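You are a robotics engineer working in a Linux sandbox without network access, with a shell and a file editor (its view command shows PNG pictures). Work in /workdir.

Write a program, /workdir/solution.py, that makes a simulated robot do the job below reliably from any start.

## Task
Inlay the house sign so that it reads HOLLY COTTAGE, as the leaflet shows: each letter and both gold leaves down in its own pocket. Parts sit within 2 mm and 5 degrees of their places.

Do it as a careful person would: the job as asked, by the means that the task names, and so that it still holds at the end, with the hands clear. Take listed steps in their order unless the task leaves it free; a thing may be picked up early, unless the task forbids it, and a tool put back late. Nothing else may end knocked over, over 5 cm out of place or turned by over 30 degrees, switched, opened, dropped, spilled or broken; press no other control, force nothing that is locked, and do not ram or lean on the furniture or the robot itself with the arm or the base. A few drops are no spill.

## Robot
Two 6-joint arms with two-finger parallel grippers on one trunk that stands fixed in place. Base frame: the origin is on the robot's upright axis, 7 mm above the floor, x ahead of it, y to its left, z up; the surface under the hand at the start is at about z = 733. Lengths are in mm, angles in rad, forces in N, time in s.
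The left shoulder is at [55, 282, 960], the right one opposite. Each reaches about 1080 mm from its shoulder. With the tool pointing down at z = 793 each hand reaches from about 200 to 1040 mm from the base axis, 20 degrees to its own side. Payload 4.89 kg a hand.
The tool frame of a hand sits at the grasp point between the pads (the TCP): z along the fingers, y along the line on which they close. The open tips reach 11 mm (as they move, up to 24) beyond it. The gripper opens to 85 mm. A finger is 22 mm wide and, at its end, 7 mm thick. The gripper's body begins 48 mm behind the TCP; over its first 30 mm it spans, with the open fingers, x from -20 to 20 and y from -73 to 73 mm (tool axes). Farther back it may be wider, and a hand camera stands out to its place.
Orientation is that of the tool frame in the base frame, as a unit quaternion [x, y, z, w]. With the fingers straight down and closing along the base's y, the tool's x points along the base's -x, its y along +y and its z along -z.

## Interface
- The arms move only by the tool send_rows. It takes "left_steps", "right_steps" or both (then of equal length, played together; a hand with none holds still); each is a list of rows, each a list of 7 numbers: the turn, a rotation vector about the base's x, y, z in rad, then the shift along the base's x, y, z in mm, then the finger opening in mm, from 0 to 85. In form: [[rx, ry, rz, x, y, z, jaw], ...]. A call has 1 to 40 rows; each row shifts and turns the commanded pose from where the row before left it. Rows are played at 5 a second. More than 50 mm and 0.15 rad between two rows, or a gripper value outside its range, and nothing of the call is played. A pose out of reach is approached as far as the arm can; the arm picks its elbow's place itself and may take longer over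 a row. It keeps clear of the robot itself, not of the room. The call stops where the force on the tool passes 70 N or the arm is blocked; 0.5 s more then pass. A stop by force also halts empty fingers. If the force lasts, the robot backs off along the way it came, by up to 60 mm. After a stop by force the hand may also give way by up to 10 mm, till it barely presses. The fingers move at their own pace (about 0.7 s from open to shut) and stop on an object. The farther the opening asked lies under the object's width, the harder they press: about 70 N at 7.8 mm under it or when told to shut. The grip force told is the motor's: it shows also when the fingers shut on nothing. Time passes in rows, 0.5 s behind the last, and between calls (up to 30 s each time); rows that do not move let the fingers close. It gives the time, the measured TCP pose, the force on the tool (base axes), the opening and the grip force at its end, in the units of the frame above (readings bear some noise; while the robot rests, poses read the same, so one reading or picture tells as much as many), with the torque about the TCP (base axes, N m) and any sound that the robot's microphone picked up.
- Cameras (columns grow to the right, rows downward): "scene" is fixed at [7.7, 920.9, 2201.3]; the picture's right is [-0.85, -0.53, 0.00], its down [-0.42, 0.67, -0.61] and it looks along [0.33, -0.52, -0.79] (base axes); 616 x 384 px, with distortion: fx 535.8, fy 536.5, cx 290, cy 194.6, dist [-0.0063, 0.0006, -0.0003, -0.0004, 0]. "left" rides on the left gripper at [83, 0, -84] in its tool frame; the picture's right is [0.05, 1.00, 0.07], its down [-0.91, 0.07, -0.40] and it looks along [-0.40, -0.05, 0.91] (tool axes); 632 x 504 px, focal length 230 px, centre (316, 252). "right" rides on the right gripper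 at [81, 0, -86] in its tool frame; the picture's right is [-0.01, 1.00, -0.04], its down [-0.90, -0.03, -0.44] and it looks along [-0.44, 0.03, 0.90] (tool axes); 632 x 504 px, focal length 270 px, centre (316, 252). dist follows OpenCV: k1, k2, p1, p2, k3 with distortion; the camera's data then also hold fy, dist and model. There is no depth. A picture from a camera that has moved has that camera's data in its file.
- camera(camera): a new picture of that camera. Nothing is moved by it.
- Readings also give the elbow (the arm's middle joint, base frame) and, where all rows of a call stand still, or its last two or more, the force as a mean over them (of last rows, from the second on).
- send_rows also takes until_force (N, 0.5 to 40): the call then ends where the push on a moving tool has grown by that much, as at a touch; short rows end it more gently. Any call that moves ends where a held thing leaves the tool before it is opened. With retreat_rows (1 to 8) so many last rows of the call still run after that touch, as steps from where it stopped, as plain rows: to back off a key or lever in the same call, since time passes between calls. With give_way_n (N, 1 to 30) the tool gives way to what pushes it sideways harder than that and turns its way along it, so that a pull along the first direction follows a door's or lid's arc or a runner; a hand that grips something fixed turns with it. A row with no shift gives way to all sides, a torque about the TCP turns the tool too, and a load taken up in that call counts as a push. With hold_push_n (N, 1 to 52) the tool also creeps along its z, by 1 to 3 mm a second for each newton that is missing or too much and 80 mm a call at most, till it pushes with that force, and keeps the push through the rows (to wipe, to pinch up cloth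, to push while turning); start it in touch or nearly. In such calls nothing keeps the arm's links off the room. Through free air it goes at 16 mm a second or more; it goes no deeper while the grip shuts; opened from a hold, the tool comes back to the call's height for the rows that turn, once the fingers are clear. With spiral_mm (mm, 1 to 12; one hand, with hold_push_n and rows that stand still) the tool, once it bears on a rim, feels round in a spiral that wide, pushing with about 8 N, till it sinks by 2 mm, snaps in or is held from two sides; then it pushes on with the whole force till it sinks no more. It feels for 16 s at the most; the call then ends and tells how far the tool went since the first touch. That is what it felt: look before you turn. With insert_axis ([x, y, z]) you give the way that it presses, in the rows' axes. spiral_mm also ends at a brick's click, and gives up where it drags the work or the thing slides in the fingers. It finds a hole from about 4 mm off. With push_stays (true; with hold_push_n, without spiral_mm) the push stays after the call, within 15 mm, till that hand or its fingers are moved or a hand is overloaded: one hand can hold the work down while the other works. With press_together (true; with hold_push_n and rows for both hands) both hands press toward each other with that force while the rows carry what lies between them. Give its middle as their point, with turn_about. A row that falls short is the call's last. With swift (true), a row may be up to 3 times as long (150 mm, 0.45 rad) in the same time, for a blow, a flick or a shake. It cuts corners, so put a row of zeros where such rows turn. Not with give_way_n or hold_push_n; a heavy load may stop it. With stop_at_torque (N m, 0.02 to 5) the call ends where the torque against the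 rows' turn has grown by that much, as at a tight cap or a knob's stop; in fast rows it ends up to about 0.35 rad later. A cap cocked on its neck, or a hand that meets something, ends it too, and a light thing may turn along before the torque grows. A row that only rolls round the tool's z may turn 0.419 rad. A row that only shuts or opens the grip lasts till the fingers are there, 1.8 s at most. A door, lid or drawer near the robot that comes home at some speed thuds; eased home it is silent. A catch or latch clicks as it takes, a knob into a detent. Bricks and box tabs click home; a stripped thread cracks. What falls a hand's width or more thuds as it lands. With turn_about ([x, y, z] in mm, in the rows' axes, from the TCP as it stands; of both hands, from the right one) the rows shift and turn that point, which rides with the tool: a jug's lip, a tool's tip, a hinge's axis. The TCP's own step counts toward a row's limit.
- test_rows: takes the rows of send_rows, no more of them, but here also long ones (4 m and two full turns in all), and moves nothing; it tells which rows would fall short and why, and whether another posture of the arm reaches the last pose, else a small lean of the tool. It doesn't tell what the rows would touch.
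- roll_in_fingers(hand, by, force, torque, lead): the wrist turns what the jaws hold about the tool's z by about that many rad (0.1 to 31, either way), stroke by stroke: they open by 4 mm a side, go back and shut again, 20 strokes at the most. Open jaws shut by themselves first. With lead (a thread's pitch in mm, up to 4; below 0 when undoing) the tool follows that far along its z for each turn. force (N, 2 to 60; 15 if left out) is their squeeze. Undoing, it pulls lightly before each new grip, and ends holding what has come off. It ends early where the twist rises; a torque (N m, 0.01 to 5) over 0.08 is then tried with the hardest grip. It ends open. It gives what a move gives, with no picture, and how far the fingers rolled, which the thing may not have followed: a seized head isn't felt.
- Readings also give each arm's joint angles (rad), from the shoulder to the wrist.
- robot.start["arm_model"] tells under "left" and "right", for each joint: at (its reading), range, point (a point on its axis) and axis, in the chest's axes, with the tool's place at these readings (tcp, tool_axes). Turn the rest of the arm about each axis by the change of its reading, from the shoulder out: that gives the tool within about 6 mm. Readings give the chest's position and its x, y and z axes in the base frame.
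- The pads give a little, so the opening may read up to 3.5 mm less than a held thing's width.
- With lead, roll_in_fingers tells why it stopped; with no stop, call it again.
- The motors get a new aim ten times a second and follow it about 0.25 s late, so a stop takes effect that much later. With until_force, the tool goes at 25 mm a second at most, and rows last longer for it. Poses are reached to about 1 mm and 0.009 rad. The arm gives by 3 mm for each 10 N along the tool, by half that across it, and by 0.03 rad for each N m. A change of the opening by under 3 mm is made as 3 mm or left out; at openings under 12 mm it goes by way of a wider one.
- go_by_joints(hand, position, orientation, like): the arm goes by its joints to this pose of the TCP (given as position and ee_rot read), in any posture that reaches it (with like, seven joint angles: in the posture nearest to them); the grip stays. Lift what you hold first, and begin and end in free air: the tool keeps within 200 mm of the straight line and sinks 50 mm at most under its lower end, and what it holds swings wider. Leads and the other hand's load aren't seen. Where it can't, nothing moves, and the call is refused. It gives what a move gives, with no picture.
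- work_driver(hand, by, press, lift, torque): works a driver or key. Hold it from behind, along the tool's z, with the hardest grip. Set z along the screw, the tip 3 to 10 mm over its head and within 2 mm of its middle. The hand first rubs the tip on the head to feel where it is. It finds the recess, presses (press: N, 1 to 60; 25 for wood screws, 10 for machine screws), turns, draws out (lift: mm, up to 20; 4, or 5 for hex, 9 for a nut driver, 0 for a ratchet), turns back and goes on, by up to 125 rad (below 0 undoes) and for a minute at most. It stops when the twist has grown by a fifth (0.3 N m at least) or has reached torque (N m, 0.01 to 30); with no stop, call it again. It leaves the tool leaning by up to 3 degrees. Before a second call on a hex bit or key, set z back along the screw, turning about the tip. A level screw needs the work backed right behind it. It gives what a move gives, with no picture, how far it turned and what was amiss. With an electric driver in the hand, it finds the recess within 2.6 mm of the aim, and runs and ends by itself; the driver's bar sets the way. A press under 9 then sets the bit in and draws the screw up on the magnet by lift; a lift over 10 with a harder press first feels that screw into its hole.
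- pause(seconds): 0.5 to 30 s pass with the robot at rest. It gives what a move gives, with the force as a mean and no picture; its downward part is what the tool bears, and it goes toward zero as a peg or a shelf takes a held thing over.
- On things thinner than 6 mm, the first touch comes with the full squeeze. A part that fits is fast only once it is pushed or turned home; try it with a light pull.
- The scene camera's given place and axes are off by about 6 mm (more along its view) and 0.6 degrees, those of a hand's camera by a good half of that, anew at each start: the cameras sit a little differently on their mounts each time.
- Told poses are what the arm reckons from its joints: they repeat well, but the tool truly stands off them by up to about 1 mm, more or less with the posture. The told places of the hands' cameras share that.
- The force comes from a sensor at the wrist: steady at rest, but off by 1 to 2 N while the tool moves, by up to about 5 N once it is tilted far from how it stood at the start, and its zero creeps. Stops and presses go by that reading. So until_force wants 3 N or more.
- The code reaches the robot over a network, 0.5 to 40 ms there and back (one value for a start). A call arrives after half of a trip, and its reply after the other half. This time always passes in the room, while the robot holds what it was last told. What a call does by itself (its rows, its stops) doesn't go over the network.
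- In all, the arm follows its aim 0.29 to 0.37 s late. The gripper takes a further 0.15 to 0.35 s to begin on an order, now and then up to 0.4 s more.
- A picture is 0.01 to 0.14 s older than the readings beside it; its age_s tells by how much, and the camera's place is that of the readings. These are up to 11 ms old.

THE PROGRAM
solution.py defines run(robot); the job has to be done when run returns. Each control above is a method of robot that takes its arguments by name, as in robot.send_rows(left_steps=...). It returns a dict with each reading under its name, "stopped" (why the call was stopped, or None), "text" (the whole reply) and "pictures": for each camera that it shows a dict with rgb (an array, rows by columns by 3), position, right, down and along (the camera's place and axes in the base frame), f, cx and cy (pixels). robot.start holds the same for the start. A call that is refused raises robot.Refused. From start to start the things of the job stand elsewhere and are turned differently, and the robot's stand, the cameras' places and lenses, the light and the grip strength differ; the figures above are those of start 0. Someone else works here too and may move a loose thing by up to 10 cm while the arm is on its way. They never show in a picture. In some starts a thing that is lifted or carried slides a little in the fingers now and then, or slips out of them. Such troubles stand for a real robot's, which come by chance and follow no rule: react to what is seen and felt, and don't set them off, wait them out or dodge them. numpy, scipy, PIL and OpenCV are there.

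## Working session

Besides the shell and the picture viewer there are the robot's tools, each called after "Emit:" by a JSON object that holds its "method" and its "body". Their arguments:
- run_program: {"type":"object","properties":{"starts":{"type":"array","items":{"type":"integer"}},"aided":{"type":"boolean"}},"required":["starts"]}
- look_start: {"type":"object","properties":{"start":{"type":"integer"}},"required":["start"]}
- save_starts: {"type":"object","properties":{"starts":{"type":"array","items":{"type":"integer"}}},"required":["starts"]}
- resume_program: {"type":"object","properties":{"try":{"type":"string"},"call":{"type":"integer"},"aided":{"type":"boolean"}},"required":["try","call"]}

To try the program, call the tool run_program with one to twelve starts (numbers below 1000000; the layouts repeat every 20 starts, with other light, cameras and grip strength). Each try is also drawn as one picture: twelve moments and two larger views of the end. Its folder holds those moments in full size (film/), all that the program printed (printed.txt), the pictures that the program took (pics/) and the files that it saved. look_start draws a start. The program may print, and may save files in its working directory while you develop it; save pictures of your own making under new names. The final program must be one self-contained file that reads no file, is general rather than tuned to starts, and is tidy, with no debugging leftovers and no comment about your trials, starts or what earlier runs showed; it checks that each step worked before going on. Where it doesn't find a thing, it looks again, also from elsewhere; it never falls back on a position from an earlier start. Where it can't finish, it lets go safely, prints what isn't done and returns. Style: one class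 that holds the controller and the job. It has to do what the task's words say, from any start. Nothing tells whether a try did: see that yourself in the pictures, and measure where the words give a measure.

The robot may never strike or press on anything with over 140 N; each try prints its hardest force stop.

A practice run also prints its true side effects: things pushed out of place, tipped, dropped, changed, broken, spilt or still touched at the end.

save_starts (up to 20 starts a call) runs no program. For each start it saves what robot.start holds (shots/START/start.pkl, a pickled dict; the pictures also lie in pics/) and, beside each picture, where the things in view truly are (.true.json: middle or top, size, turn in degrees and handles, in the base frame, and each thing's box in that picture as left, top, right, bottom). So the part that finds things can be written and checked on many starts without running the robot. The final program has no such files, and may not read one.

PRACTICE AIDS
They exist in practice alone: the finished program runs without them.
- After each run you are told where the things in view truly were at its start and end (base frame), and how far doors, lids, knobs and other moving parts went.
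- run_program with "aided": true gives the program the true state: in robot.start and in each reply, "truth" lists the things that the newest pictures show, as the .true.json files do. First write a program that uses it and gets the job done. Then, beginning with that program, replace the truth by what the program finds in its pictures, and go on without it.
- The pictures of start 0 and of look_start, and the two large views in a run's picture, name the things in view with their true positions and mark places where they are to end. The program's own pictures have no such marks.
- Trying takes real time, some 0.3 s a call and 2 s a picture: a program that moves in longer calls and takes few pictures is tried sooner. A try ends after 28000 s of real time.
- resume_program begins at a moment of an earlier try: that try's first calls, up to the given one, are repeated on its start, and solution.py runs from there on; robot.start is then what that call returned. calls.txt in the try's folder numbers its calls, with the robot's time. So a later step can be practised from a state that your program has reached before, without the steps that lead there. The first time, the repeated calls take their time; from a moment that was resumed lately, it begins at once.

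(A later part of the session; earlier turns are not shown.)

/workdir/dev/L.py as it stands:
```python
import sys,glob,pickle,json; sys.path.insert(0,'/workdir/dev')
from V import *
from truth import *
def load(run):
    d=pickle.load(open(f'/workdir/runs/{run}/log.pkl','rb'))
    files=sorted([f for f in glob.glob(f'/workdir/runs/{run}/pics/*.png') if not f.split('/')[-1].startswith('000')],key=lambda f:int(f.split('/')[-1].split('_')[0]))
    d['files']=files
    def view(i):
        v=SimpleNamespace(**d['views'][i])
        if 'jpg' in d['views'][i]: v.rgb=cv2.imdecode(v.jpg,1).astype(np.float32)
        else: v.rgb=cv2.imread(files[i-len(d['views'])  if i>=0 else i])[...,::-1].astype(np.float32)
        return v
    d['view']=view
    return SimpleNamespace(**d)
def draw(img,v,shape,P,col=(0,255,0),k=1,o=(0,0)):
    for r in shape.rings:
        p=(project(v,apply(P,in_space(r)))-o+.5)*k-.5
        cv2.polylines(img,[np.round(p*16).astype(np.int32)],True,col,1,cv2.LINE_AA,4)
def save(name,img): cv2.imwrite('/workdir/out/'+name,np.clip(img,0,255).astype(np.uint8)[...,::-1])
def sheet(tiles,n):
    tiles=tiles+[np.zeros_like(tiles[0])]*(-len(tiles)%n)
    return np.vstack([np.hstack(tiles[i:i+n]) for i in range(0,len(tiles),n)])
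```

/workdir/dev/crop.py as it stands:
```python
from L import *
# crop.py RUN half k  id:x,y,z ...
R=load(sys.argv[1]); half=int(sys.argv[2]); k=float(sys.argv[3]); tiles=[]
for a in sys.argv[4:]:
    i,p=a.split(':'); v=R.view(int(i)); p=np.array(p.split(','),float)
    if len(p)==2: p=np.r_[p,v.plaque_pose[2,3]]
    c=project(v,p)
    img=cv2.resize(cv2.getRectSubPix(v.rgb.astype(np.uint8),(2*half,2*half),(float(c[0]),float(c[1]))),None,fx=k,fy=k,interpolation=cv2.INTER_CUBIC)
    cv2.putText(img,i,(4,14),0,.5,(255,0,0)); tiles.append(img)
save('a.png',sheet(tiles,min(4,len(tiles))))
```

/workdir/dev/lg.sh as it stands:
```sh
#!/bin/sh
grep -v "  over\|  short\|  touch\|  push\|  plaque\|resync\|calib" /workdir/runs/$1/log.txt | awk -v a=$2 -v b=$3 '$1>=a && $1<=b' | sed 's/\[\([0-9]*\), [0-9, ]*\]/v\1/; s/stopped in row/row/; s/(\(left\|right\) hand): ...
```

```bash
cd /workdir && grep -n "^DROP_TEST\|turning" solution.py && python3 -c "import ast;ast.parse(open('solution.py').read());print('ok')"
```

```text
1673:            turning, slack = (3.0, 4.5) if part.awkward else (0.0, 2.5)
1674:            self.set_jaw(hand, max(0, grasp.width - turning - SQUEEZE))
1676:            if -slack - turning < self.width(hand) - grasp.width < slack:
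1924:DROP_TEST, DROP_TILT = 0.0, 0.3
ok
```

Emit:
{"method": "run_program", "body": {"starts": [221,222,224,227,228,229,232,234,235,236,238,239]}}

```text
start 221: the program ran to its end; ended at 593 s after 378 calls; force stops 0; side effects: none; picture: runs/022_start221/film.png
truly, at the start (base frame, mm): house sign plaque middle [701.0, -45.0, 743.0], turned -1.0 degrees; letter h inlay middle [737.0, 300.0, 745.0], turned -59.0 degrees; letter o inlay middle [831.0, 172.0, 745.0], turned 88.0 degrees; letter l inlay middle [761.0, 259.0, 745.0], turned 77.0 degrees; letter l inlay middle [731.0, -317.0, 745.0], turned -103.0 degrees; letter y inlay middle [470.0, -327.0, 739.0], turned -177.0 degrees; letter c inlay middle [594.0, -303.0, 745.0], turned -55.0 degrees; letter o inlay middle [579.0, 166.0, 739.0], turned 108.0 degrees; letter t inlay middle [751.0, -279.0, 745.0], turned -82.0 degrees; letter t inlay middle [648.0, -378.0, 745.0], turned -11.0 degrees; letter a inlay middle [684.0, 261.0, 745.0], turned -51.0 degrees; letter g inlay middle [766.0, 191.0, 745.0], turned -169.0 degrees; letter e inlay middle [701.0, -270.0, 748.0], turned 0.0 degrees; holly leaf inlay middle [831.0, 279.0, 745.0], turned -179.0 degrees; holly leaf inlay middle [781.0, -336.0, 745.0], turned 124.0 degrees; second letter board middle [695.0, -355.0, 738.0], turned -81.0 degrees
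truly, at the end (base frame, mm): house sign plaque middle [701.0, -44.0, 743.0], turned -1.0 degrees; letter h inlay middle [630.0, -17.0, 755.0], turned -2.0 degrees; letter o inlay middle [669.0, -17.0, 755.0], turned -1.0 degrees; letter l inlay middle [706.0, -18.0, 755.0], turned -1.0 degrees; letter l inlay middle [738.0, -18.0, 755.0], turned -1.0 degrees; letter y inlay middle [770.0, -19.0, 755.0], turned -2.0 degrees; letter c inlay middle [588.0, -82.0, 755.0], turned -1.0 degrees; letter o inlay middle [627.0, -83.0, 755.0], turned -2.0 degrees; letter t inlay middle [703.0, -84.0, 755.0], turned -1.0 degrees; letter t inlay middle [665.0, -84.0, 755.0], turned -1.0 degrees; letter a inlay middle [737.0, -85.0, 755.0], turned -1.0 degrees; letter g inlay middle [777.0, -86.0, 755.0], turned -1.0 degrees; letter e inlay middle [814.0, -87.0, 755.0], turned -2.0 degrees; holly leaf inlay middle [819.0, -20.0, 755.0], turned 39.0 degrees; holly leaf inlay middle [584.0, -15.0, 755.0], turned 139.0 degrees; yellow cloth middle [586.0, 647.0, 752.0], its own corners [[687.0, 686.0, 733.0], [582.0, 662.0, 733.0], [455.0, 591.0, 733.0], [611.0, 744.0, 733.0]], 28% lying open
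All parts are in their pockets.

sim 592.6 real 526 cpu 31 pics 73

start 222: the program ran to its end; ended at 546 s after 332 calls; force stops 0; side effects: none; picture: runs/022_start222/film.png
truly, at the start (base frame, mm): house sign plaque middle [634.0, 45.0, 744.0], turned -18.0 degrees; letter h inlay middle [562.0, 387.0, 741.0], turned -83.0 degrees; letter o inlay middle [707.0, 265.0, 746.0], turned -92.0 degrees; letter l inlay middle [737.0, 366.0, 746.0], turned -120.0 degrees; letter l inlay middle [753.0, -407.0, 746.0], turned -68.0 degrees; letter y inlay middle [623.0, 277.0, 746.0], turned -71.0 degrees; letter c inlay middle [820.0, -304.0, 746.0], turned -86.0 degrees; letter o inlay middle [685.0, -394.0, 746.0], turned 100.0 degrees; letter t inlay middle [764.0, -317.0, 746.0], turned 124.0 degrees; letter t inlay middle [512.0, -216.0, 741.0], turned -138.0 degrees; letter a inlay middle [771.0, 209.0, 746.0], turned -23.0 degrees; letter g inlay middle [544.0, -325.0, 741.0], turned -100.0 degrees; letter e inlay middle [676.0, 322.0, 746.0], turned -130.0 degrees; holly leaf inlay middle [763.0, 287.0, 746.0], turned -161.0 degrees; holly leaf inlay middle [794.0, -426.0, 746.0], turned -65.0 degrees; first letter board middle [716.0, 300.0, 738.0], turned -104.0 degrees
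truly, at the end (base frame, mm): house sign plaque middle [635.0, 45.0, 744.0], turned -18.0 degrees; letter h inlay middle [568.0, 96.0, 759.0], turned -18.0 degrees; letter o inlay middle [610.0, 83.0, 759.0], turned 162.0 degrees; letter l inlay middle [648.0, 71.0, 759.0], turned -18.0 degrees; letter l inlay middle [683.0, 59.0, 759.0], turned -18.0 degrees; letter y inlay middle [717.0, 49.0, 759.0], turned -18.0 degrees; letter c inlay middle [501.0, 39.0, 759.0], turned -17.0 degrees; letter o inlay middle [542.0, 26.0, 759.0], turned -17.0 degrees; letter t inlay middle [623.0, 0.0, 759.0], turned -18.0 degrees; letter t inlay middle [584.0, 13.0, 759.0], turned -18.0 degrees; letter a inlay middle [660.0, -12.0, 759.0], turned -18.0 degrees; letter g inlay middle [703.0, -25.0, 759.0], turned -18.0 degrees; letter e inlay middle [742.0, -39.0, 759.0], turned -18.0 degrees; holly leaf inlay middle [517.0, 113.0, 759.0], turned 122.0 degrees; holly leaf inlay middle [770.0, 32.0, 759.0], turned 22.0 degrees; yellow cloth middle [501.0, 669.0, 752.0], its own corners [[596.0, 721.0, 733.0], [495.0, 684.0, 733.0], [379.0, 596.0, 733.0], [513.0, 768.0, 733.0]], 28% lying open
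All parts are in their pockets.
409:MEASURE
sim 546.3 real 447 cpu 34 pics 76

start 224: the program ran to its end; ended at 629 s after 364 calls; force stops 0; side effects: none; picture: runs/022_start224/film.png
truly, at the start (base frame, mm): house sign plaque middle [693.0, 13.0, 741.0], turned -103.0 degrees; letter h inlay middle [518.0, 296.0, 737.0], turned 140.0 degrees; letter o inlay middle [789.0, 256.0, 744.0], turned 133.0 degrees; letter l inlay middle [715.0, 364.0, 744.0], turned -12.0 degrees; letter l inlay middle [645.0, -258.0, 744.0], turned 70.0 degrees; letter y inlay middle [555.0, -138.0, 737.0], turned 173.0 degrees; letter c inlay middle [664.0, 268.0, 744.0], turned 149.0 degrees; letter o inlay middle [543.0, 420.0, 737.0], turned -9.0 degrees; letter t inlay middle [490.0, 204.0, 737.0], turned -59.0 degrees; letter t inlay middle [563.0, -363.0, 744.0], turned 97.0 degrees; letter a inlay middle [704.0, -286.0, 744.0], turned -34.0 degrees; letter g inlay middle [421.0, -290.0, 737.0], turned -118.0 degrees; letter e inlay middle [673.0, -360.0, 744.0], turned 82.0 degrees; holly leaf inlay middle [788.0, 397.0, 744.0], turned 138.0 degrees; holly leaf inlay middle [735.0, -376.0, 744.0], turned 13.0 degrees; first letter board middle [708.0, 344.0, 737.0], turned -100.0 degrees
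truly, at the end (base frame, mm): house sign plaque middle [695.0, 15.0, 741.0], turned -103.0 degrees; letter h inlay middle [735.0, 77.0, 753.0], turned -104.0 degrees; letter o inlay middle [671.0, 93.0, 753.0], turned -104.0 degrees; letter l inlay middle [718.0, 5.0, 753.0], turned -103.0 degrees; letter l inlay middle [711.0, -26.0, 753.0], turned -103.0 degrees; letter y inlay middle [704.0, -57.0, 753.0], turned -103.0 degrees; letter c inlay middle [680.0, 130.0, 753.0], turned -102.0 degrees; letter o inlay middle [726.0, 40.0, 753.0], turned 77.0 degrees; letter t inlay middle [664.0, 57.0, 753.0], turned -103.0 degrees; letter t inlay middle [655.0, 21.0, 753.0], turned -103.0 degrees; letter a inlay middle [647.0, -11.0, 753.0], turned -103.0 degrees; letter g inlay middle [638.0, -50.0, 753.0], turned -103.0 degrees; letter e inlay middle [630.0, -85.0, 753.0], turned -102.0 degrees; holly leaf inlay middle [693.0, -104.0, 753.0], turned -63.0 degrees; holly leaf inlay middle [746.0, 121.0, 753.0], turned 37.0 degrees; blue t-shirt middle [434.0, -739.0, 771.0], its own corners (two of the hem, then the upper outer ends) [[453.0, -622.0, 732.0], [452.0, -751.0, 732.0], [338.0, -630.0, 733.0], [510.0, -672.0, 731.0]], the middle of its top edge [399.0, -870.0, 736.0], 13% lying open
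All parts are in their pockets.

sim 628.7 real 559 cpu 50 pics 81

start 227: the program ran to its end; ended at 659 s after 414 calls; force stops 0; side effects: none; picture: runs/022_start227/film.png
truly, at the start (base frame, mm): house sign plaque middle [711.0, -19.0, 759.0], turned -98.0 degrees; letter h inlay middle [754.0, -275.0, 761.0], turned 177.0 degrees; letter o inlay middle [703.0, -244.0, 761.0], turned 110.0 degrees; letter l inlay middle [756.0, 339.0, 761.0], turned -126.0 degrees; letter l inlay middle [682.0, -406.0, 761.0], turned 54.0 degrees; letter y inlay middle [484.0, -340.0, 755.0], turned 166.0 degrees; letter c inlay middle [582.0, -340.0, 761.0], turned 4.0 degrees; letter o inlay middle [570.0, 324.0, 755.0], turned -177.0 degrees; letter t inlay middle [559.0, 223.0, 755.0], turned 34.0 degrees; letter t inlay middle [518.0, -218.0, 755.0], turned 12.0 degrees; letter a inlay middle [848.0, 176.0, 761.0], turned -84.0 degrees; letter g inlay middle [681.0, 345.0, 761.0], turned -77.0 degrees; letter e inlay middle [733.0, 184.0, 761.0], turned 81.0 degrees; holly leaf inlay middle [855.0, 306.0, 761.0], turned -102.0 degrees; holly leaf inlay middle [714.0, -329.0, 761.0], turned -169.0 degrees; second letter board middle [683.0, -321.0, 754.0], turned -99.0 degrees
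truly, at the end (base frame, mm): house sign plaque middle [711.0, -18.0, 759.0], turned -98.0 degrees; letter h inlay middle [745.0, 46.0, 771.0], turned -98.0 degrees; letter o inlay middle [740.0, 9.0, 771.0], turned -97.0 degrees; letter l inlay middle [731.0, -57.0, 771.0], turned -97.0 degrees; letter l inlay middle [735.0, -26.0, 771.0], turned -97.0 degrees; letter y inlay middle [727.0, -88.0, 771.0], turned -98.0 degrees; letter c inlay middle [686.0, 94.0, 771.0], turned -97.0 degrees; letter o inlay middle [681.0, 57.0, 771.0], turned 83.0 degrees; letter t inlay middle [676.0, 20.0, 771.0], turned -98.0 degrees; letter t inlay middle [671.0, -16.0, 771.0], turned -98.0 degrees; letter a inlay middle [667.0, -49.0, 771.0], turned -98.0 degrees; letter g inlay middle [662.0, -88.0, 771.0], turned -98.0 degrees; letter e inlay middle [657.0, -123.0, 771.0], turned -98.0 degrees; holly leaf inlay middle [752.0, 92.0, 771.0], turned 42.0 degrees; holly leaf inlay middle [721.0, -135.0, 771.0], turned -58.0 degrees; blue t-shirt middle [435.0, -767.0, 789.0], its own corners (two of the hem, then the upper outer ends) [[460.0, -652.0, 750.0], [452.0, -780.0, 750.0], [345.0, -653.0, 751.0], [514.0, -704.0, 749.0]], the middle of its top edge [393.0, -896.0, 754.0], 13% lying open
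All parts are in their pockets.
252:RETRY 258:RETRY 268:RETRY 277:RETRY 288:UNSEATED
sim 658.8 real 567 cpu 36 pics 80

start 228: the program ran to its end; ended at 638 s after 377 calls; force stops 0; side effects: none; picture: runs/022_start228/film.png
truly, at the start (base frame, mm): house sign plaque middle [752.0, -108.0, 752.0], turned -177.0 degrees; letter h inlay middle [578.0, 215.0, 748.0], turned 142.0 degrees; letter o inlay middle [904.0, -260.0, 754.0], turned -29.0 degrees; letter l inlay middle [718.0, 377.0, 754.0], turned 63.0 degrees; letter l inlay middle [815.0, -435.0, 754.0], turned -100.0 degrees; letter y inlay middle [676.0, -391.0, 748.0], turned 116.0 degrees; letter c inlay middle [673.0, 286.0, 754.0], turned -142.0 degrees; letter o inlay middle [517.0, 322.0, 748.0], turned 127.0 degrees; letter t inlay middle [817.0, 304.0, 754.0], turned 74.0 degrees; letter t inlay middle [730.0, 236.0, 754.0], turned 111.0 degrees; letter a inlay middle [786.0, -368.0, 754.0], turned -75.0 degrees; letter g inlay middle [691.0, -299.0, 748.0], turned 111.0 degrees; letter e inlay middle [826.0, -294.0, 754.0], turned 102.0 degrees; holly leaf inlay middle [785.0, 408.0, 754.0], turned 168.0 degrees; holly leaf inlay middle [984.0, -377.0, 748.0], turned 106.0 degrees; first letter board middle [741.0, 302.0, 747.0], turned -73.0 degrees
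truly, at the end (base frame, mm): house sign plaque middle [751.0, -109.0, 752.0], turned -177.0 degrees; letter h inlay middle [826.0, -131.0, 765.0], turned -177.0 degrees; letter o inlay middle [786.0, -134.0, 765.0], turned 4.0 degrees; letter l inlay middle [715.0, -137.0, 765.0], turned -176.0 degrees; letter l inlay middle [748.0, -136.0, 765.0], turned -177.0 degrees; letter y inlay middle [682.0, -140.0, 765.0], turned -177.0 degrees; letter c inlay middle [864.0, -60.0, 765.0], turned -176.0 degrees; letter o inlay middle [824.0, -63.0, 765.0], turned -176.0 degrees; letter t inlay middle [746.0, -67.0, 765.0], turned -177.0 degrees; letter t inlay middle [784.0, -65.0, 765.0], turned -177.0 degrees; letter a inlay middle [711.0, -69.0, 765.0], turned -177.0 degrees; letter g inlay middle [670.0, -72.0, 765.0], turned -177.0 degrees; letter e inlay middle [631.0, -74.0, 765.0], turned -177.0 degrees; holly leaf inlay middle [874.0, -129.0, 765.0], turned -37.0 degrees; holly leaf inlay middle [631.0, -143.0, 765.0], turned -136.0 degrees; yellow cloth middle [452.0, 605.0, 761.0], its own corners [[538.0, 671.0, 742.0], [444.0, 618.0, 742.0], [344.0, 513.0, 742.0], [448.0, 704.0, 742.0]], 28% lying open
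All parts are in their pockets.
600:UNSEATED 603:PHANTOM
sim 637.9 real 519 cpu 41 pics 83

start 229: the program ran to its end; ended at 610 s after 352 calls; force stops 0; side effects: none; picture: runs/022_start229/film.png
truly, at the start (base frame, mm): house sign plaque middle [632.0, -109.0, 746.0], turned 95.0 degrees; letter h inlay middle [543.0, 291.0, 742.0], turned -174.0 degrees; letter o inlay middle [631.0, -372.0, 748.0], turned 49.0 degrees; letter l inlay middle [693.0, -384.0, 748.0], turned -136.0 degrees; letter l inlay middle [668.0, -494.0, 748.0], turned 147.0 degrees; letter y inlay middle [779.0, 188.0, 748.0], turned 147.0 degrees; letter c inlay middle [694.0, 261.0, 748.0], turned -99.0 degrees; letter o inlay middle [646.0, 219.0, 748.0], turned -139.0 degrees; letter t inlay middle [628.0, 284.0, 748.0], turned 88.0 degrees; letter t inlay middle [473.0, -332.0, 742.0], turned -64.0 degrees; letter a inlay middle [764.0, -371.0, 748.0], turned 107.0 degrees; letter g inlay middle [539.0, -488.0, 742.0], turned 144.0 degrees; letter e inlay middle [704.0, 317.0, 748.0], turned -74.0 degrees; holly leaf inlay middle [777.0, 302.0, 748.0], turned 63.0 degrees; holly leaf inlay middle [743.0, -461.0, 748.0], turned 151.0 degrees; first letter board middle [704.0, 244.0, 740.0], turned -97.0 degrees
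truly, at the end (base frame, mm): house sign plaque middle [633.0, -109.0, 746.0], turned 95.0 degrees; letter h inlay middle [611.0, -189.0, 760.0], turned 95.0 degrees; letter o inlay middle [685.0, -185.0, 760.0], turned 95.0 degrees; letter l inlay middle [600.0, -71.0, 760.0], turned 96.0 degrees; letter l inlay middle [604.0, -107.0, 760.0], turned 96.0 degrees; letter y inlay middle [597.0, -35.0, 760.0], turned 95.0 degrees; letter c inlay middle [689.0, -227.0, 760.0], turned 96.0 degrees; letter o inlay middle [607.0, -147.0, 760.0], turned -85.0 degrees; letter t inlay middle [677.0, -102.0, 760.0], turned 96.0 degrees; letter t inlay middle [681.0, -143.0, 760.0], turned 96.0 degrees; letter a inlay middle [674.0, -64.0, 760.0], turned 95.0 degrees; letter g inlay middle [669.0, -19.0, 760.0], turned 95.0 degrees; letter e inlay middle [665.0, 20.0, 760.0], turned 95.0 degrees; holly leaf inlay middle [616.0, -241.0, 760.0], turned -125.0 degrees; holly leaf inlay middle [591.0, 18.0, 760.0], turned 136.0 degrees; yellow cloth middle [499.0, 589.0, 754.0], its own corners [[596.0, 637.0, 735.0], [494.0, 603.0, 735.0], [375.0, 520.0, 735.0], [514.0, 688.0, 735.0]], 28% lying open
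All parts are in their pockets.
256:BLOCKED 256:LOST
sim 610.4 real 516 cpu 41 pics 76

start 232: the program ran to its end; ended at 605 s after 377 calls; force stops 0; side effects: none; picture: runs/022_start232/film.png
truly, at the start (base frame, mm): house sign plaque middle [695.0, 15.0, 744.0], turned 11.0 degrees; letter h inlay middle [599.0, 224.0, 741.0], turned 86.0 degrees; letter o inlay middle [668.0, 373.0, 746.0], turned 67.0 degrees; letter l inlay middle [738.0, -167.0, 746.0], turned -155.0 degrees; letter l inlay middle [786.0, -296.0, 746.0], turned 111.0 degrees; letter y inlay middle [811.0, -167.0, 746.0], turned -85.0 degrees; letter c inlay middle [666.0, -293.0, 746.0], turned -153.0 degrees; letter o inlay middle [493.0, 367.0, 741.0], turned 74.0 degrees; letter t inlay middle [463.0, 447.0, 741.0], turned 9.0 degrees; letter t inlay middle [565.0, -294.0, 741.0], turned 64.0 degrees; letter a inlay middle [714.0, 323.0, 746.0], turned -173.0 degrees; letter g inlay middle [558.0, -216.0, 741.0], turned 58.0 degrees; letter e inlay middle [641.0, 480.0, 746.0], turned -48.0 degrees; holly leaf inlay middle [726.0, 495.0, 746.0], turned -26.0 degrees; holly leaf inlay middle [838.0, -323.0, 746.0], turned -18.0 degrees; second letter board middle [758.0, -232.0, 739.0], turned -94.0 degrees
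truly, at the end (base frame, mm): house sign plaque middle [661.0, 61.0, 744.0], turned 13.0 degrees; letter h inlay middle [583.0, 71.0, 758.0], turned 13.0 degrees; letter o inlay middle [622.0, 80.0, 758.0], turned 14.0 degrees; letter l inlay middle [692.0, 96.0, 758.0], turned 12.0 degrees; letter l inlay middle [659.0, 89.0, 758.0], turned 12.0 degrees; letter y inlay middle [725.0, 104.0, 758.0], turned 13.0 degrees; letter c inlay middle [557.0, -7.0, 758.0], turned 13.0 degrees; letter o inlay middle [596.0, 3.0, 758.0], turned 12.0 degrees; letter t inlay middle [635.0, 12.0, 758.0], turned 13.0 degrees; letter t inlay middle [673.0, 20.0, 758.0], turned 13.0 degrees; letter a inlay middle [708.0, 28.0, 758.0], turned 14.0 degrees; letter g inlay middle [748.0, 38.0, 758.0], turned 13.0 degrees; letter e inlay middle [785.0, 47.0, 758.0], turned 13.0 degrees; holly leaf inlay middle [535.0, 60.0, 758.0], turned 153.0 degrees; holly leaf inlay middle [775.0, 116.0, 758.0], turned 54.0 degrees; yellow cloth middle [409.0, 727.0, 753.0], its own corners [[499.0, 788.0, 734.0], [402.0, 740.0, 734.0], [295.0, 642.0, 734.0], [411.0, 826.0, 734.0]], 28% lying open
All parts are in their pockets.

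sim 605.3 real 513 cpu 35 pics 78

start 234: the program ran to its end; ended at 745 s after 430 calls; force stops 0; side effects: none; picture: runs/022_start234/film.png
truly, at the start (base frame, mm): house sign plaque middle [743.0, -214.0, 753.0], turned -107.0 degrees; letter h inlay middle [690.0, 146.0, 756.0], turned 157.0 degrees; letter o inlay middle [841.0, 9.0, 756.0], turned 168.0 degrees; letter l inlay middle [760.0, 92.0, 756.0], turned -106.0 degrees; letter l inlay middle [593.0, -524.0, 756.0], turned -17.0 degrees; letter y inlay middle [712.0, 203.0, 756.0], turned -112.0 degrees; letter c inlay middle [600.0, -419.0, 756.0], turned 46.0 degrees; letter o inlay middle [621.0, 226.0, 750.0], turned 98.0 degrees; letter t inlay middle [712.0, -507.0, 756.0], turned 162.0 degrees; letter t inlay middle [443.0, -402.0, 750.0], turned 56.0 degrees; letter a inlay middle [531.0, -548.0, 756.0], turned -35.0 degrees; letter g inlay middle [518.0, -347.0, 750.0], turned 38.0 degrees; letter e inlay middle [779.0, 167.0, 756.0], turned 139.0 degrees; holly leaf inlay middle [810.0, 74.0, 756.0], turned -161.0 degrees; holly leaf inlay middle [683.0, -583.0, 756.0], turned 23.0 degrees; second letter board middle [623.0, -513.0, 748.0], turned -108.0 degrees
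truly, at the end (base frame, mm): house sign plaque middle [744.0, -213.0, 753.0], turned -107.0 degrees; letter h inlay middle [793.0, -148.0, 767.0], turned -107.0 degrees; letter o inlay middle [725.0, -124.0, 767.0], turned -107.0 degrees; letter l inlay middle [770.0, -225.0, 767.0], turned -107.0 degrees; letter l inlay middle [759.0, -259.0, 767.0], turned -108.0 degrees; letter y inlay middle [748.0, -292.0, 767.0], turned -108.0 degrees; letter c inlay middle [738.0, -83.0, 767.0], turned -107.0 degrees; letter o inlay middle [781.0, -188.0, 767.0], turned -107.0 degrees; letter t inlay middle [713.0, -164.0, 767.0], turned -108.0 degrees; letter t inlay middle [701.0, -202.0, 767.0], turned -108.0 degrees; letter a inlay middle [690.0, -238.0, 767.0], turned -108.0 degrees; letter g inlay middle [677.0, -280.0, 767.0], turned -107.0 degrees; letter e inlay middle [665.0, -317.0, 767.0], turned -108.0 degrees; holly leaf inlay middle [733.0, -343.0, 767.0], turned -67.0 degrees; holly leaf inlay middle [809.0, -99.0, 767.0], turned 33.0 degrees; second letter board middle [623.0, -514.0, 748.0], turned -108.0 degrees
All parts are in their pockets.
312:MEASURE 543:SHORT 543:PICK 652:RETRY 653:SLID
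sim 744.8 real 649 cpu 56 pics 92

start 235: the program ran to its end; ended at 571 s after 367 calls; force stops 0; side effects: none; picture: runs/022_start235/film.png
truly, at the start (base frame, mm): house sign plaque middle [654.0, -203.0, 752.0], turned -19.0 degrees; letter h inlay middle [827.0, 138.0, 761.0], turned -171.0 degrees; letter o inlay middle [722.0, 34.0, 755.0], turned -30.0 degrees; letter l inlay middle [666.0, -480.0, 755.0], turned -3.0 degrees; letter l inlay middle [634.0, -536.0, 755.0], turned 153.0 degrees; letter y inlay middle [408.0, -495.0, 749.0], turned -155.0 degrees; letter c inlay middle [677.0, 118.0, 755.0], turned 175.0 degrees; letter o inlay middle [789.0, -3.0, 755.0], turned 17.0 degrees; letter t inlay middle [588.0, 76.0, 749.0], turned -127.0 degrees; letter t inlay middle [449.0, -432.0, 749.0], turned -161.0 degrees; letter a inlay middle [731.0, -503.0, 755.0], turned -90.0 degrees; letter g inlay middle [568.0, -504.0, 755.0], turned -8.0 degrees; letter e inlay middle [768.0, 116.0, 755.0], turned -129.0 degrees; holly leaf inlay middle [844.0, 40.0, 755.0], turned -95.0 degrees; holly leaf inlay middle [657.0, -620.0, 755.0], turned -8.0 degrees; first letter board middle [756.0, 63.0, 748.0], turned -110.0 degrees
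truly, at the end (base frame, mm): house sign plaque middle [653.0, -204.0, 752.0], turned -19.0 degrees; letter h inlay middle [595.0, -157.0, 765.0], turned -20.0 degrees; letter o inlay middle [571.0, -218.0, 765.0], turned 161.0 degrees; letter l inlay middle [665.0, -181.0, 765.0], turned -19.0 degrees; letter l inlay middle [696.0, -192.0, 765.0], turned -19.0 degrees; letter y inlay middle [725.0, -202.0, 765.0], turned -19.0 degrees; letter c inlay middle [535.0, -205.0, 765.0], turned -19.0 degrees; letter o inlay middle [631.0, -169.0, 765.0], turned -19.0 degrees; letter t inlay middle [642.0, -243.0, 765.0], turned -19.0 degrees; letter t inlay middle [607.0, -231.0, 765.0], turned -19.0 degrees; letter a inlay middle [674.0, -254.0, 765.0], turned -19.0 degrees; letter g inlay middle [712.0, -267.0, 765.0], turned -20.0 degrees; letter e inlay middle [745.0, -279.0, 765.0], turned -19.0 degrees; holly leaf inlay middle [771.0, -218.0, 765.0], turned 20.0 degrees; holly leaf inlay middle [551.0, -141.0, 765.0], turned 121.0 degrees; second letter board middle [640.0, -536.0, 748.0], turned -108.0 degrees
All parts are in their pockets.
160:MEASURE
sim 570.6 real 491 cpu 32 pics 76

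start 236: the program ran to its end; ended at 786 s after 444 calls; force stops 0; side effects: none; picture: runs/022_start236/film.png
truly, at the start (base frame, mm): house sign plaque middle [700.0, 58.0, 744.0], turned -149.0 degrees; letter h inlay middle [509.0, 244.0, 740.0], turned 104.0 degrees; letter o inlay middle [779.0, 311.0, 746.0], turned -26.0 degrees; letter l inlay middle [673.0, 384.0, 746.0], turned -43.0 degrees; letter l inlay middle [809.0, -293.0, 746.0], turned 174.0 degrees; letter y inlay middle [754.0, -158.0, 740.0], turned -179.0 degrees; letter c inlay middle [845.0, -210.0, 746.0], turned 78.0 degrees; letter o inlay middle [527.0, 343.0, 740.0], turned -143.0 degrees; letter t inlay middle [638.0, 257.0, 746.0], turned 40.0 degrees; letter t inlay middle [635.0, -195.0, 740.0], turned 29.0 degrees; letter a inlay middle [696.0, 291.0, 746.0], turned 85.0 degrees; letter g inlay middle [653.0, -361.0, 740.0], turned -130.0 degrees; letter e inlay middle [784.0, -228.0, 746.0], turned 36.0 degrees; holly leaf inlay middle [762.0, 423.0, 750.0], turned 180.0 degrees; holly leaf inlay middle [913.0, -257.0, 746.0], turned 140.0 degrees; first letter board middle [689.0, 337.0, 738.0], turned -73.0 degrees
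truly, at the end (base frame, mm): house sign plaque middle [700.0, 58.0, 744.0], turned -149.0 degrees; letter h inlay middle [780.0, 74.0, 758.0], turned -149.0 degrees; letter o inlay middle [744.0, 52.0, 758.0], turned 32.0 degrees; letter l inlay middle [711.0, 31.0, 758.0], turned -149.0 degrees; letter l inlay middle [680.0, 13.0, 758.0], turned -149.0 degrees; letter y inlay middle [650.0, -6.0, 758.0], turned -149.0 degrees; letter c inlay middle [781.0, 159.0, 758.0], turned -148.0 degrees; letter o inlay middle [744.0, 137.0, 758.0], turned 31.0 degrees; letter t inlay middle [674.0, 95.0, 758.0], turned -149.0 degrees; letter t inlay middle [709.0, 115.0, 758.0], turned -149.0 degrees; letter a inlay middle [642.0, 74.0, 758.0], turned -149.0 degrees; letter g inlay middle [605.0, 53.0, 758.0], turned -148.0 degrees; letter e inlay middle [571.0, 31.0, 758.0], turned -148.0 degrees; holly leaf inlay middle [824.0, 100.0, 758.0], turned -9.0 degrees; holly leaf inlay middle [605.0, -34.0, 758.0], turned -109.0 degrees; yellow cloth middle [400.0, 650.0, 752.0], its own corners [[482.0, 721.0, 733.0], [392.0, 663.0, 733.0], [296.0, 553.0, 733.0], [390.0, 750.0, 733.0]], 28% lying open
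All parts are in their pockets.
181:BLOCKED 181:LOST 187:MIRRORED 315:BLOCKED 315:LOST 330:MEASURE 332:PHANTOM 707:MEASURE
sim 786.2 real 676 cpu 88 pics 96

start 238: the program ran to its end; ended at 630 s after 369 calls; force stops 0; side effects: none; picture: runs/022_start238/film.png
truly, at the start (base frame, mm): house sign plaque middle [692.0, -21.0, 748.0], turned -152.0 degrees; letter h inlay middle [516.0, 181.0, 744.0], turned 97.0 degrees; letter o inlay middle [722.0, -407.0, 751.0], turned -16.0 degrees; letter l inlay middle [747.0, 369.0, 751.0], turned -162.0 degrees; letter l inlay middle [772.0, -344.0, 751.0], turned -165.0 degrees; letter y inlay middle [583.0, -314.0, 744.0], turned 115.0 degrees; letter c inlay middle [727.0, 292.0, 751.0], turned 87.0 degrees; letter o inlay middle [500.0, 266.0, 744.0], turned 8.0 degrees; letter t inlay middle [559.0, 283.0, 744.0], turned 24.0 degrees; letter t inlay middle [614.0, -404.0, 744.0], turned -45.0 degrees; letter a inlay middle [861.0, -264.0, 751.0], turned 159.0 degrees; letter g inlay middle [766.0, 234.0, 751.0], turned 170.0 degrees; letter e inlay middle [789.0, -253.0, 751.0], turned 143.0 degrees; holly leaf inlay middle [808.0, 357.0, 751.0], turned 78.0 degrees; holly leaf inlay middle [867.0, -344.0, 751.0], turned -69.0 degrees; first letter board middle [730.0, 319.0, 743.0], turned -103.0 degrees
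truly, at the end (base frame, mm): house sign plaque middle [693.0, -21.0, 748.0], turned -152.0 degrees; letter h inlay middle [772.0, -9.0, 762.0], turned -152.0 degrees; letter o inlay middle [741.0, 54.0, 762.0], turned 29.0 degrees; letter l inlay middle [703.0, -48.0, 762.0], turned -151.0 degrees; letter l inlay middle [672.0, -64.0, 762.0], turned -152.0 degrees; letter y inlay middle [642.0, -81.0, 762.0], turned -151.0 degrees; letter c inlay middle [777.0, 74.0, 762.0], turned -152.0 degrees; letter o inlay middle [736.0, -29.0, 762.0], turned -152.0 degrees; letter t inlay middle [670.0, 15.0, 762.0], turned -151.0 degrees; letter t inlay middle [705.0, 34.0, 762.0], turned -152.0 degrees; letter a inlay middle [638.0, -2.0, 762.0], turned -151.0 degrees; letter g inlay middle [600.0, -22.0, 762.0], turned -152.0 degrees; letter e inlay middle [566.0, -41.0, 762.0], turned -152.0 degrees; holly leaf inlay middle [596.0, -106.0, 762.0], turned -112.0 degrees; holly leaf inlay middle [817.0, 14.0, 762.0], turned -11.0 degrees; yellow cloth middle [422.0, 623.0, 756.0], its own corners [[510.0, 688.0, 738.0], [415.0, 637.0, 738.0], [312.0, 534.0, 738.0], [420.0, 723.0, 738.0]], 28% lying open
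All parts are in their pockets.
388:MEASURE
sim 629.5 real 535 cpu 32 pics 76

start 239: the program ran to its end; ended at 637 s after 378 calls; force stops 0; side effects: none; picture: runs/022_start239/film.png
truly, at the start (base frame, mm): house sign plaque middle [733.0, 127.0, 762.0], turned 179.0 degrees; letter h inlay middle [630.0, 454.0, 764.0], turned -130.0 degrees; letter o inlay middle [797.0, 399.0, 764.0], turned 63.0 degrees; letter l inlay middle [730.0, 538.0, 767.0], turned 160.0 degrees; letter l inlay middle [829.0, -208.0, 764.0], turned 3.0 degrees; letter y inlay middle [631.0, -228.0, 758.0], turned -59.0 degrees; letter c inlay middle [724.0, 431.0, 764.0], turned 39.0 degrees; letter o inlay middle [538.0, 344.0, 758.0], turned -36.0 degrees; letter t inlay middle [531.0, 506.0, 758.0], turned -47.0 degrees; letter t inlay middle [751.0, -237.0, 764.0], turned -127.0 degrees; letter a inlay middle [878.0, -59.0, 768.0], turned 73.0 degrees; letter g inlay middle [590.0, -91.0, 758.0], turned 175.0 degrees; letter e inlay middle [826.0, -121.0, 764.0], turned -80.0 degrees; holly leaf inlay middle [802.0, 525.0, 764.0], turned 108.0 degrees; holly leaf inlay middle [902.0, -147.0, 764.0], turned -130.0 degrees; first letter board middle [721.0, 455.0, 755.0], turned -80.0 degrees
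truly, at the end (base frame, mm): house sign plaque middle [733.0, 127.0, 762.0], turned 179.0 degrees; letter h inlay middle [813.0, 96.0, 776.0], turned 179.0 degrees; letter o inlay middle [816.0, 172.0, 776.0], turned 178.0 degrees; letter l inlay middle [727.0, 98.0, 776.0], turned 179.0 degrees; letter l inlay middle [691.0, 99.0, 776.0], turned 179.0 degrees; letter y inlay middle [654.0, 100.0, 776.0], turned 179.0 degrees; letter c inlay middle [861.0, 170.0, 776.0], turned 179.0 degrees; letter o inlay middle [769.0, 97.0, 776.0], turned -1.0 degrees; letter t inlay middle [773.0, 172.0, 776.0], turned 179.0 degrees; letter t inlay middle [731.0, 173.0, 776.0], turned 178.0 degrees; letter a inlay middle [692.0, 174.0, 776.0], turned 179.0 degrees; letter g inlay middle [647.0, 176.0, 776.0], turned 179.0 degrees; letter e inlay middle [605.0, 176.0, 776.0], turned 179.0 degrees; holly leaf inlay middle [867.0, 94.0, 776.0], turned -41.0 degrees; holly leaf inlay middle [599.0, 100.0, 776.0], turned -141.0 degrees; yellow cloth middle [436.0, 787.0, 769.0], its own corners [[523.0, 853.0, 750.0], [429.0, 800.0, 750.0], [328.0, 696.0, 750.0], [432.0, 887.0, 750.0]], 28% lying open
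All parts are in their pockets.
245:MEASURE 247:PHANTOM 607:UNSEATED
sim 636.9 real 531 cpu 42 pics 82
```

```bash
cd /workdir; awk '$1>=228 && $1<=325' runs/022_start227/log.txt | sed 's/  */ /g' | cut -c1-150
```

```text
 232 scan 26 L(756,339,19|0.98,0.87) leaf(856,307,19|0.99,0.84) G(680,345,20|0.97,0.88)
 232 plan left L [756. 339.] insert -0.86 tilt 1 rest 0 room 8 g 0.00
 235 measure 27 [ 0.11 -0.15 0.78 -0.1 0.32 0.06] tilt 1.17 h 6.07 0.95 [0.96]
 239 short [ 0.14 -0.74 -0.67]
 241 grip 37.14 36.90 53.50 [0.0, -0.4, 1.3]
 244 held 28 [ 0.59 0.73 -0. 0. 0. -0.51] 0.57 36.90
 244 plaque [ 0.17 -0.71 0.35 -0.02 0. 0.09] 0.95
 247 over [-0.12 0.32 -0.05 0.16 2.9 ]
 248 over [ 0.08 0.32 -0.05 0.16 3. ]
 249 over [ 0.2 -0.22 -0.12 0.25 3.32]
 250 over [ 0.2 -0.32 -0.12 0.25 3.32]
 252 touch [-0.07 -0.33 7.88] 0 0 0
 252 RETRY
 253 held 29 [ 0.19 -0.08 -0. 0. 0.01 -0.11] 0.59 36.90
 253 plaque [-0.15 -0.11 0.26 -0.01 0. 0.01] 0.94
 256 over [-0.2 0.56 0.07 0.17 2.9 ]
 257 over [-0.08 -0.02 -0.01 0.11 3.01]
 258 touch [0.02 0.04 7.59] 0 0 0
 258 RETRY
 260 held 30 [ 0.04 -0.03 -0. 0. 0.01 0.11] 0.60 36.90
 260 plaque [ 0.01 0. 0.29 -0.01 -0. 0.01] 0.94
 263 over [-0.23 0.2 0.05 0.11 2.91]
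 264 over [-0.23 0.2 0.05 0.11 2.91]
 265 over [-0.23 0.2 0.05 0.11 2.91]
 265 over [ 0.85 -0.3 -0.12 0.11 3.31]
 268 touch [0.4 0.02 7.59] 0 0 0
 268 RETRY
 269 held 31 [-0.04 0.02 -0. 0. 0.01 -0.02] 0.60 36.90
 269 plaque [-0.08 0.09 0.18 -0.01 0. -0.01] 0.94
 272 over [-0.36 0.13 0.06 0.11 2.9 ]
 273 over [-0.36 0.13 0.06 0.11 2.9 ]
 274 over [0.54 0.33 0.06 0.11 3.1 ]
 275 over [0.64 0.33 0.06 0.11 3.1 ]
 277 touch [0.55 0.21 7.59] 0 0 0
 277 RETRY
 281 over [-0.16 -0.37 0.06 0.11 2.9 ]
 282 over [-0.13 0.38 -0.1 0.27 2.99]
 283 over [ 0.13 0.03 -0.02 0.11 3. ]
 288 plaque [ 0.03 -0.04 0.28 -0.01 0. -0.03] 0.92
 288 seat [-1.13 0.05 0. -0. 0. 1.41] 0.58 0.97 1
 288 UNSEATED L
 288 plan left L [731. -57.] insert 3.03 tilt 0 rest 0 room 8 g 3.00
 293 plaque [ 0.14 0.15 0.38 -0. 0.02 0.02] 0.94
 293 scan 33 L(731,-58,31|0.98,0.88)
 293 plan left L [731. -58.] insert 2.03 tilt 8 rest 0 room 8 g 3.00
 299 seat [ 0.28 0.16 2.43 0.13 11.07 0.84] 0.88 0.88 2
 299 measure 34 [-0.39 -0. 0.81 -4.68 5.23 -0.29] tilt 10.97 h 18.26 0.97 [0.97]
 302 short [ 0.22 -0.08 -0.29]
 304 grip 10.01 9.70 64.90 [-0.2, -0.2, 1.4]
 306 held 35 [-0.3 0.11 -0. 0. -0. -0.22] 0.70 9.70
 306 plaque [-0.01 0.23 0.36 0.01 0.01 -0. ] 0.88
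 309 over [0.38 0.15 0.02 0.12 1.55]
 310 over [0.38 0.15 0.02 0.12 1.65]
 311 over [0.38 0.15 0.02 0.12 1.65]
 312 over [-0.82 0.15 0.02 0.12 1.65]
 314 touch [-0.35 0.5 0.23] 0 0 0
 319 plaque [-0.1 0.2 0.26 0.01 0.02 0.01] 0.87
 319 seat [-0.13 -0.26 -0. -0. -0. 0.28] 0.96 0.96 1
 319 == Y
 319 plan left Y [ 483. -340.] insert 0.13 tilt 1 rest 0 room 8 g 0.00
 323 scan 37 C(581,-340,20|0.95,0.89) Y(483,-340,14|0.99,0.79) T(518,-218,15|0.99,0.77)
 323 plan left Y [ 483. -340.] insert -0.87 tilt 0 rest 0 room 8 g 0.00
```

```bash
cd /workdir && sh dev/lg.sh 022_start228 585 640; echo; sh dev/lg.sh 022_start239 595 640; echo; sh dev/lg.sh 022_start234 525 575;  awk '$1>=635 && $1<=675' runs/022_start234/log.txt | sed 's/  */ /g' | cut -c1-130
```

```text
 591 seat [ 0.86 0.08 0. -0. -0. 0.14] 0.98 0.99 1
 600 seat [ 0.07 -0.7 0.99 -0.03 -0.45 0.33] 0.83 0.83 2
 600 seat [ 0.27 0.07 1.2 2.33 -0.7 -0.51] 0.76 0.76 2
 600 seat [ 0.46 0.48 1.3 0.02 -0.3 -0.07] 0.82 0.82 2
 600 seat [-0.28 -0. 0.92 -0.52 0.62 0.24] 0.80 0.80 2
 600 seat [-0.36 0.46 1.1 -0.04 -3.33 0.09] 0.84 0.84 2
 600 seat [ 0.91 0.07 1.04 0.69 -0.28 -1.04] 0.81 0.81 2
 600 seat [ 0.44 0.8 1.14 -0.04 -0.69 0.39] 0.85 0.85 2
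 600 seat [ 0.69 0.47 1.23 -0.06 0.63 -0.08] 0.82 0.82 2
 600 seat [ 0.18 0.49 1.36 -0.19 -2.19 0.11] 0.81 0.81 2
 600 seat [-0.25 0.56 0.71 0.94 1.53 0.32] 0.86 0.86 2
 600 seat [-0.6 0.38 0.98 0.72 0.13 0.71] 0.79 0.79 2
 600 seat [-0.11 0.31 1.1 -0.11 -0.36 0. ] 0.78 0.78 2
 600 seat [-0.62 0.09 0.5 0.68 0.21 0.23] 0.77 0.77 2
 600 seat [-0.32 0.69 1.89 1.03 -0.28 0.52] 0.80 0.80 2
 600 UNSEATED leaf
 600 == leaf
 600 plan right leaf [ 632. -142.] insert 0.03 tilt 0 rest 0 room 8 g 0.00
 603 scan 76 
 603 PHANTOM
 608 scan 77 leaf(632,-143,34|0.92,0.77)
 608 plan right leaf [ 632. -143.] insert 0.16 tilt 4 rest 0 room 8 g 0.00
 616 scan 78 leaf(632,-143,32|0.99,0.84)
 616 plan right leaf [ 632. -143.] insert -0.97 tilt 0 rest 0 room 8 g 0.00
 624 seat [ 0.45 0.11 0.02 0.22 -0.31 0.41] 0.91 0.91 2
 632 seat [-0.31 -0.52 0.09 -0.33 -0.13 0.46] 0.85 0.85 2
 632 seat [-0.02 0.14 0.12 1.74 -0.06 0.01] 0.81 0.81 2
 632 seat [ 0.33 0.51 0.43 0.17 -0.93 -0.06] 0.87 0.87 2
 632 seat [-0.27 -0.09 0.01 0.38 0.21 0.56] 0.89 0.89 2
 632 seat [-0.15 0.51 0.08 -0.09 -2.59 0.07] 0.86 0.86 2
 632 seat [ 0.17 -0.25 -0.14 0.56 0.14 -0.81] 0.85 0.85 2
 632 seat [-0.01 0.47 0.08 -0.08 -0.04 0.96] 0.88 0.88 2
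 632 seat [ 0.44 0.18 0.25 0.52 1.31 -0.26] 0.85 0.85 2
 632 seat [ 0.07 0.41 0.4 0.49 -2.34 0.16] 0.86 0.86 2
 632 seat [-0.21 0.28 -0.15 0.45 -0.12 0.27] 0.89 0.89 2
 632 seat [-0.35 0.16 -0.07 0.72 -0.43 0.77] 0.85 0.85 2
 632 seat [ 0.35 -0.02 -0.01 0.54 -0.37 0.42] 0.85 0.85 2
 632 seat [ 0.12 0.3 -0.4 1.46 0.17 0.36] 0.81 0.81 2
 632 seat [ 0.13 0.38 0.67 -0.66 0.09 -0.02] 0.85 0.85 2

 599 seat [-0.06 -0.33 0. 0. 0. 0.25] 0.98 0.98 1
 607 seat [-1.17 0.25 -1.94 0.32 0.7 0.27] 0.86 0.86 2
 607 UNSEATED H
 607 seat [-0.27 0.11 -0.15 -0.24 -0.27 -0.15] 0.81 0.81 2
 607 seat [-0.17 0.05 -0.77 -1.56 -2.42 0.61] 0.93 0.93 2
 607 seat [-0.13 -0.29 -1.28 -2.53 0.47 -0.05] 0.92 0.92 2
 607 seat [ 0.51 -0.2 -1.22 -0.84 -2.48 -0.01] 0.94 0.94 2
 607 seat [-0.66 0.14 -0.65 -0.08 0.4 0.09] 0.89 0.89 2
 607 seat [-0.09 -0.45 -0.77 -0.35 0.43 0.83] 0.89 0.89 2
 607 seat [0.46 0.6 0.7 0.38 0.55 0.25] 0.89 0.89 2
 607 seat [-0.23 -0.07 -0.23 -0.05 -1.71 0.04] 0.93 0.93 2
 607 seat [ 0.46 0.06 -0.55 -0.73 -0.85 0.14] 0.92 0.92 2
 607 seat [ 0.01 -0.4 -0.43 0.34 -0.79 0.61] 0.90 0.90 2
 607 seat [-0.15 -0.36 -0.29 0.19 -0.55 0.36] 0.92 0.92 2
 607 seat [ 0.97 0.91 -1.16 -0.07 -1. -0.72] 0.82 0.82 2
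 607 seat [ 0.05 -0.32 -0.68 -1.35 -0.68 0.36] 0.93 0.93 2
 607 == H
 607 plan left H [813. 95.] insert 0.42 tilt 0 rest 0 room 8 g 0.00
 618 scan 77 H(813,95,34|0.97,0.94)
 618 plan left H [813. 95.] insert -0.98 tilt 1 rest 0 room 8 g 0.00
 624 seat [-0.09 -0.06 0.43 -0.14 -0.2 0.55] 0.87 0.87 2
 632 seat [-0.26 0.18 -0.57 -0.1 0.1 0.49] 0.93 0.93 2
 632 seat [-0.25 -0.01 -0.29 0.63 -0.21 -0.6 ] 0.92 0.92 2
 632 seat [ 0.28 -0.1 -0.38 -0.46 0.24 0.45] 0.92 0.92 2
 632 seat [ 0.07 -0.38 -0.31 -0.17 0. 0.05] 0.93 0.93 2
 632 seat [ 0.68 -0.43 -0.21 -0.17 0.71 0.24] 0.94 0.94 2
 632 seat [-0.22 0.3 -0.36 -0.05 0.36 0.06] 0.89 0.89 2
 632 seat [ 0.36 -0.14 -0.31 -0.41 0.4 0. ] 0.90 0.90 2
 632 seat [ 0.19 0.19 -0.26 0.18 -0.04 0.41] 0.92 0.92 2
 632 seat [ 0.13 -0.12 -0.13 0.27 0.07 -0.27] 0.90 0.90 2
 632 seat [ 0.69 0.12 -0.07 -0.3 -0.59 -0.01] 0.93 0.93 2
 632 seat [ 0.1 -0.43 -0. -0.16 -0.34 0.29] 0.89 0.89 2
 632 seat [ 0.05 -0.63 -0. 0. -0. 0.16] 0.97 0.98 1
 632 seat [ 0.22 0.3 -0.17 0.34 0.34 -0.01] 0.92 0.92 2
 632 seat [ 0.24 -0.55 -0.42 0.18 -0.26 0.29] 0.94 0.94 2

 530 seat [ 0.42 0.14 0. -0. -0. -0.44] 0.98 0.98 1
 530 == G
 530 plan right G [ 518. -347.] insert 0.13 tilt 1 rest 0 room 8 g 0.00
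 536 scan 66 G(518,-346,15|0.97,0.86)
 536 plan right G [ 518. -346.] insert -0.87 tilt 1 rest 0 room 8 g 0.00
 539 measure 67 [-0.03 -0.11 0.27 -0.67 -0.37 -0.22] tilt 0.47 h -0.03 0.84 [0.89]
 543 SHORT [-0.81 -0.86 -2.42]
 543 PICK FAILED [-0.81 -0.86 -2.42 0.18 0.18 0.1 ] row 6 the force on the tool changed by as much as was asked; the commanded pose now lies on the ro
 549 plan right G [ 518. -346.] insert 4.13 tilt 0 rest 0 room 8 g 0.00
 553 scan 69 G(518,-347,16|0.97,0.78)
 553 plan right G [ 518. -347.] insert 3.13 tilt 1 rest 0 room 8 g 0.00
 556 measure 70 [-0.14 0.3 0.43 -0.32 0.63 -0.04] tilt 0.94 h 0.51 0.84 [0.88]
 561 grip 42.94 42.30 49.40 [0.8, -1.0, 0.8]
 567 held 71 [-0.33 -0.29 -0. -0. 0.02 -0.19] 0.81 42.30
 635 over [ 0.65 0.17 -0.14 0.15 1.75]
 636 over [-0.25 0.21 0.27 0.01 1.75]
 637 over [-0.15 0.21 -0.14 0.01 1.75]
 640 touch [-0.05 0.14 3.57] 0 0 0
 642 push [-0.05 -0.07 3.57] [-0.1, -0.8, 6.9]
 643 over [-0.05 0.34 -0.14 0.27 1.95]
 644 over [-0.05 0.24 -0.14 0.27 1.95]
 645 touch [0.58 0.13 3.57] 0.70 0 0
 648 push [ 0.76 -0.13 3.57] [-2.6, -5.6, 10.0]
 649 over [ 0.25 -0.76 -0.14 0.01 3.25]
 650 over [-0.24 -0.38 -0.14 0.1 3.25]
 650 over [-0.05 -0.22 0.34 0.24 3.25]
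 652 touch [-1.08 0.15 8.57] -0.70 0 0
 652 RETRY
 653 SLID 78 [-2.79 -0.14 -6.01 -0. -0.01 0.21] 0.61 41.20
 653 plaque [-0.78 0.29 0.17 0. -0.01 -0.02] 0.93
 656 over [ 0.31 -0.52 0.05 0.14 2.35]
 657 over [0.31 0.38 0.05 0.14 2.15]
 658 over [0.31 0.28 0.05 0.14 2.15]
 658 over [-0.39 -0.42 0.05 0.14 1.95]
 661 probe 2.55
 663 held 79 [ 0.29 0.09 -0. -0. -0.01 0.09] 0.59 41.20
 663 plaque [-0.23 -0.18 0.11 0. -0. 0.01] 0.92
 666 over [ 0.37 0.15 -0.04 0.13 2.4 ]
 666 over [ 0.37 0.15 -0.04 0.13 2.4 ]
 667 over [-0.03 -0.65 -0.04 0.13 2.4 ]
 668 over [-1.03 0.25 -0.04 0.13 2. ]
 671 touch [-0.54 0.22 0.12] 0 0 0
 675 plaque [-0.1 0.14 0.1 0. -0. 0. ] 0.94
 675 seat [ 0.34 -0.5 -0. -0. 0. -0.52] 0.97 0.98 1
 675 == leaf
 675 plan right leaf [ 682. -583.] insert 0.04 tilt 1 rest 0 room 8 g 0.00
```

```bash
cd /workdir/dev && python3 crop.py 022_start227 70 2.6 28:731,-57,812 32:731,-57,779 34:731,-57,779 36:731,-57,779 && ls out/a.png ../out/a.png 2>/dev/null
```

```text
../out/a.png
```

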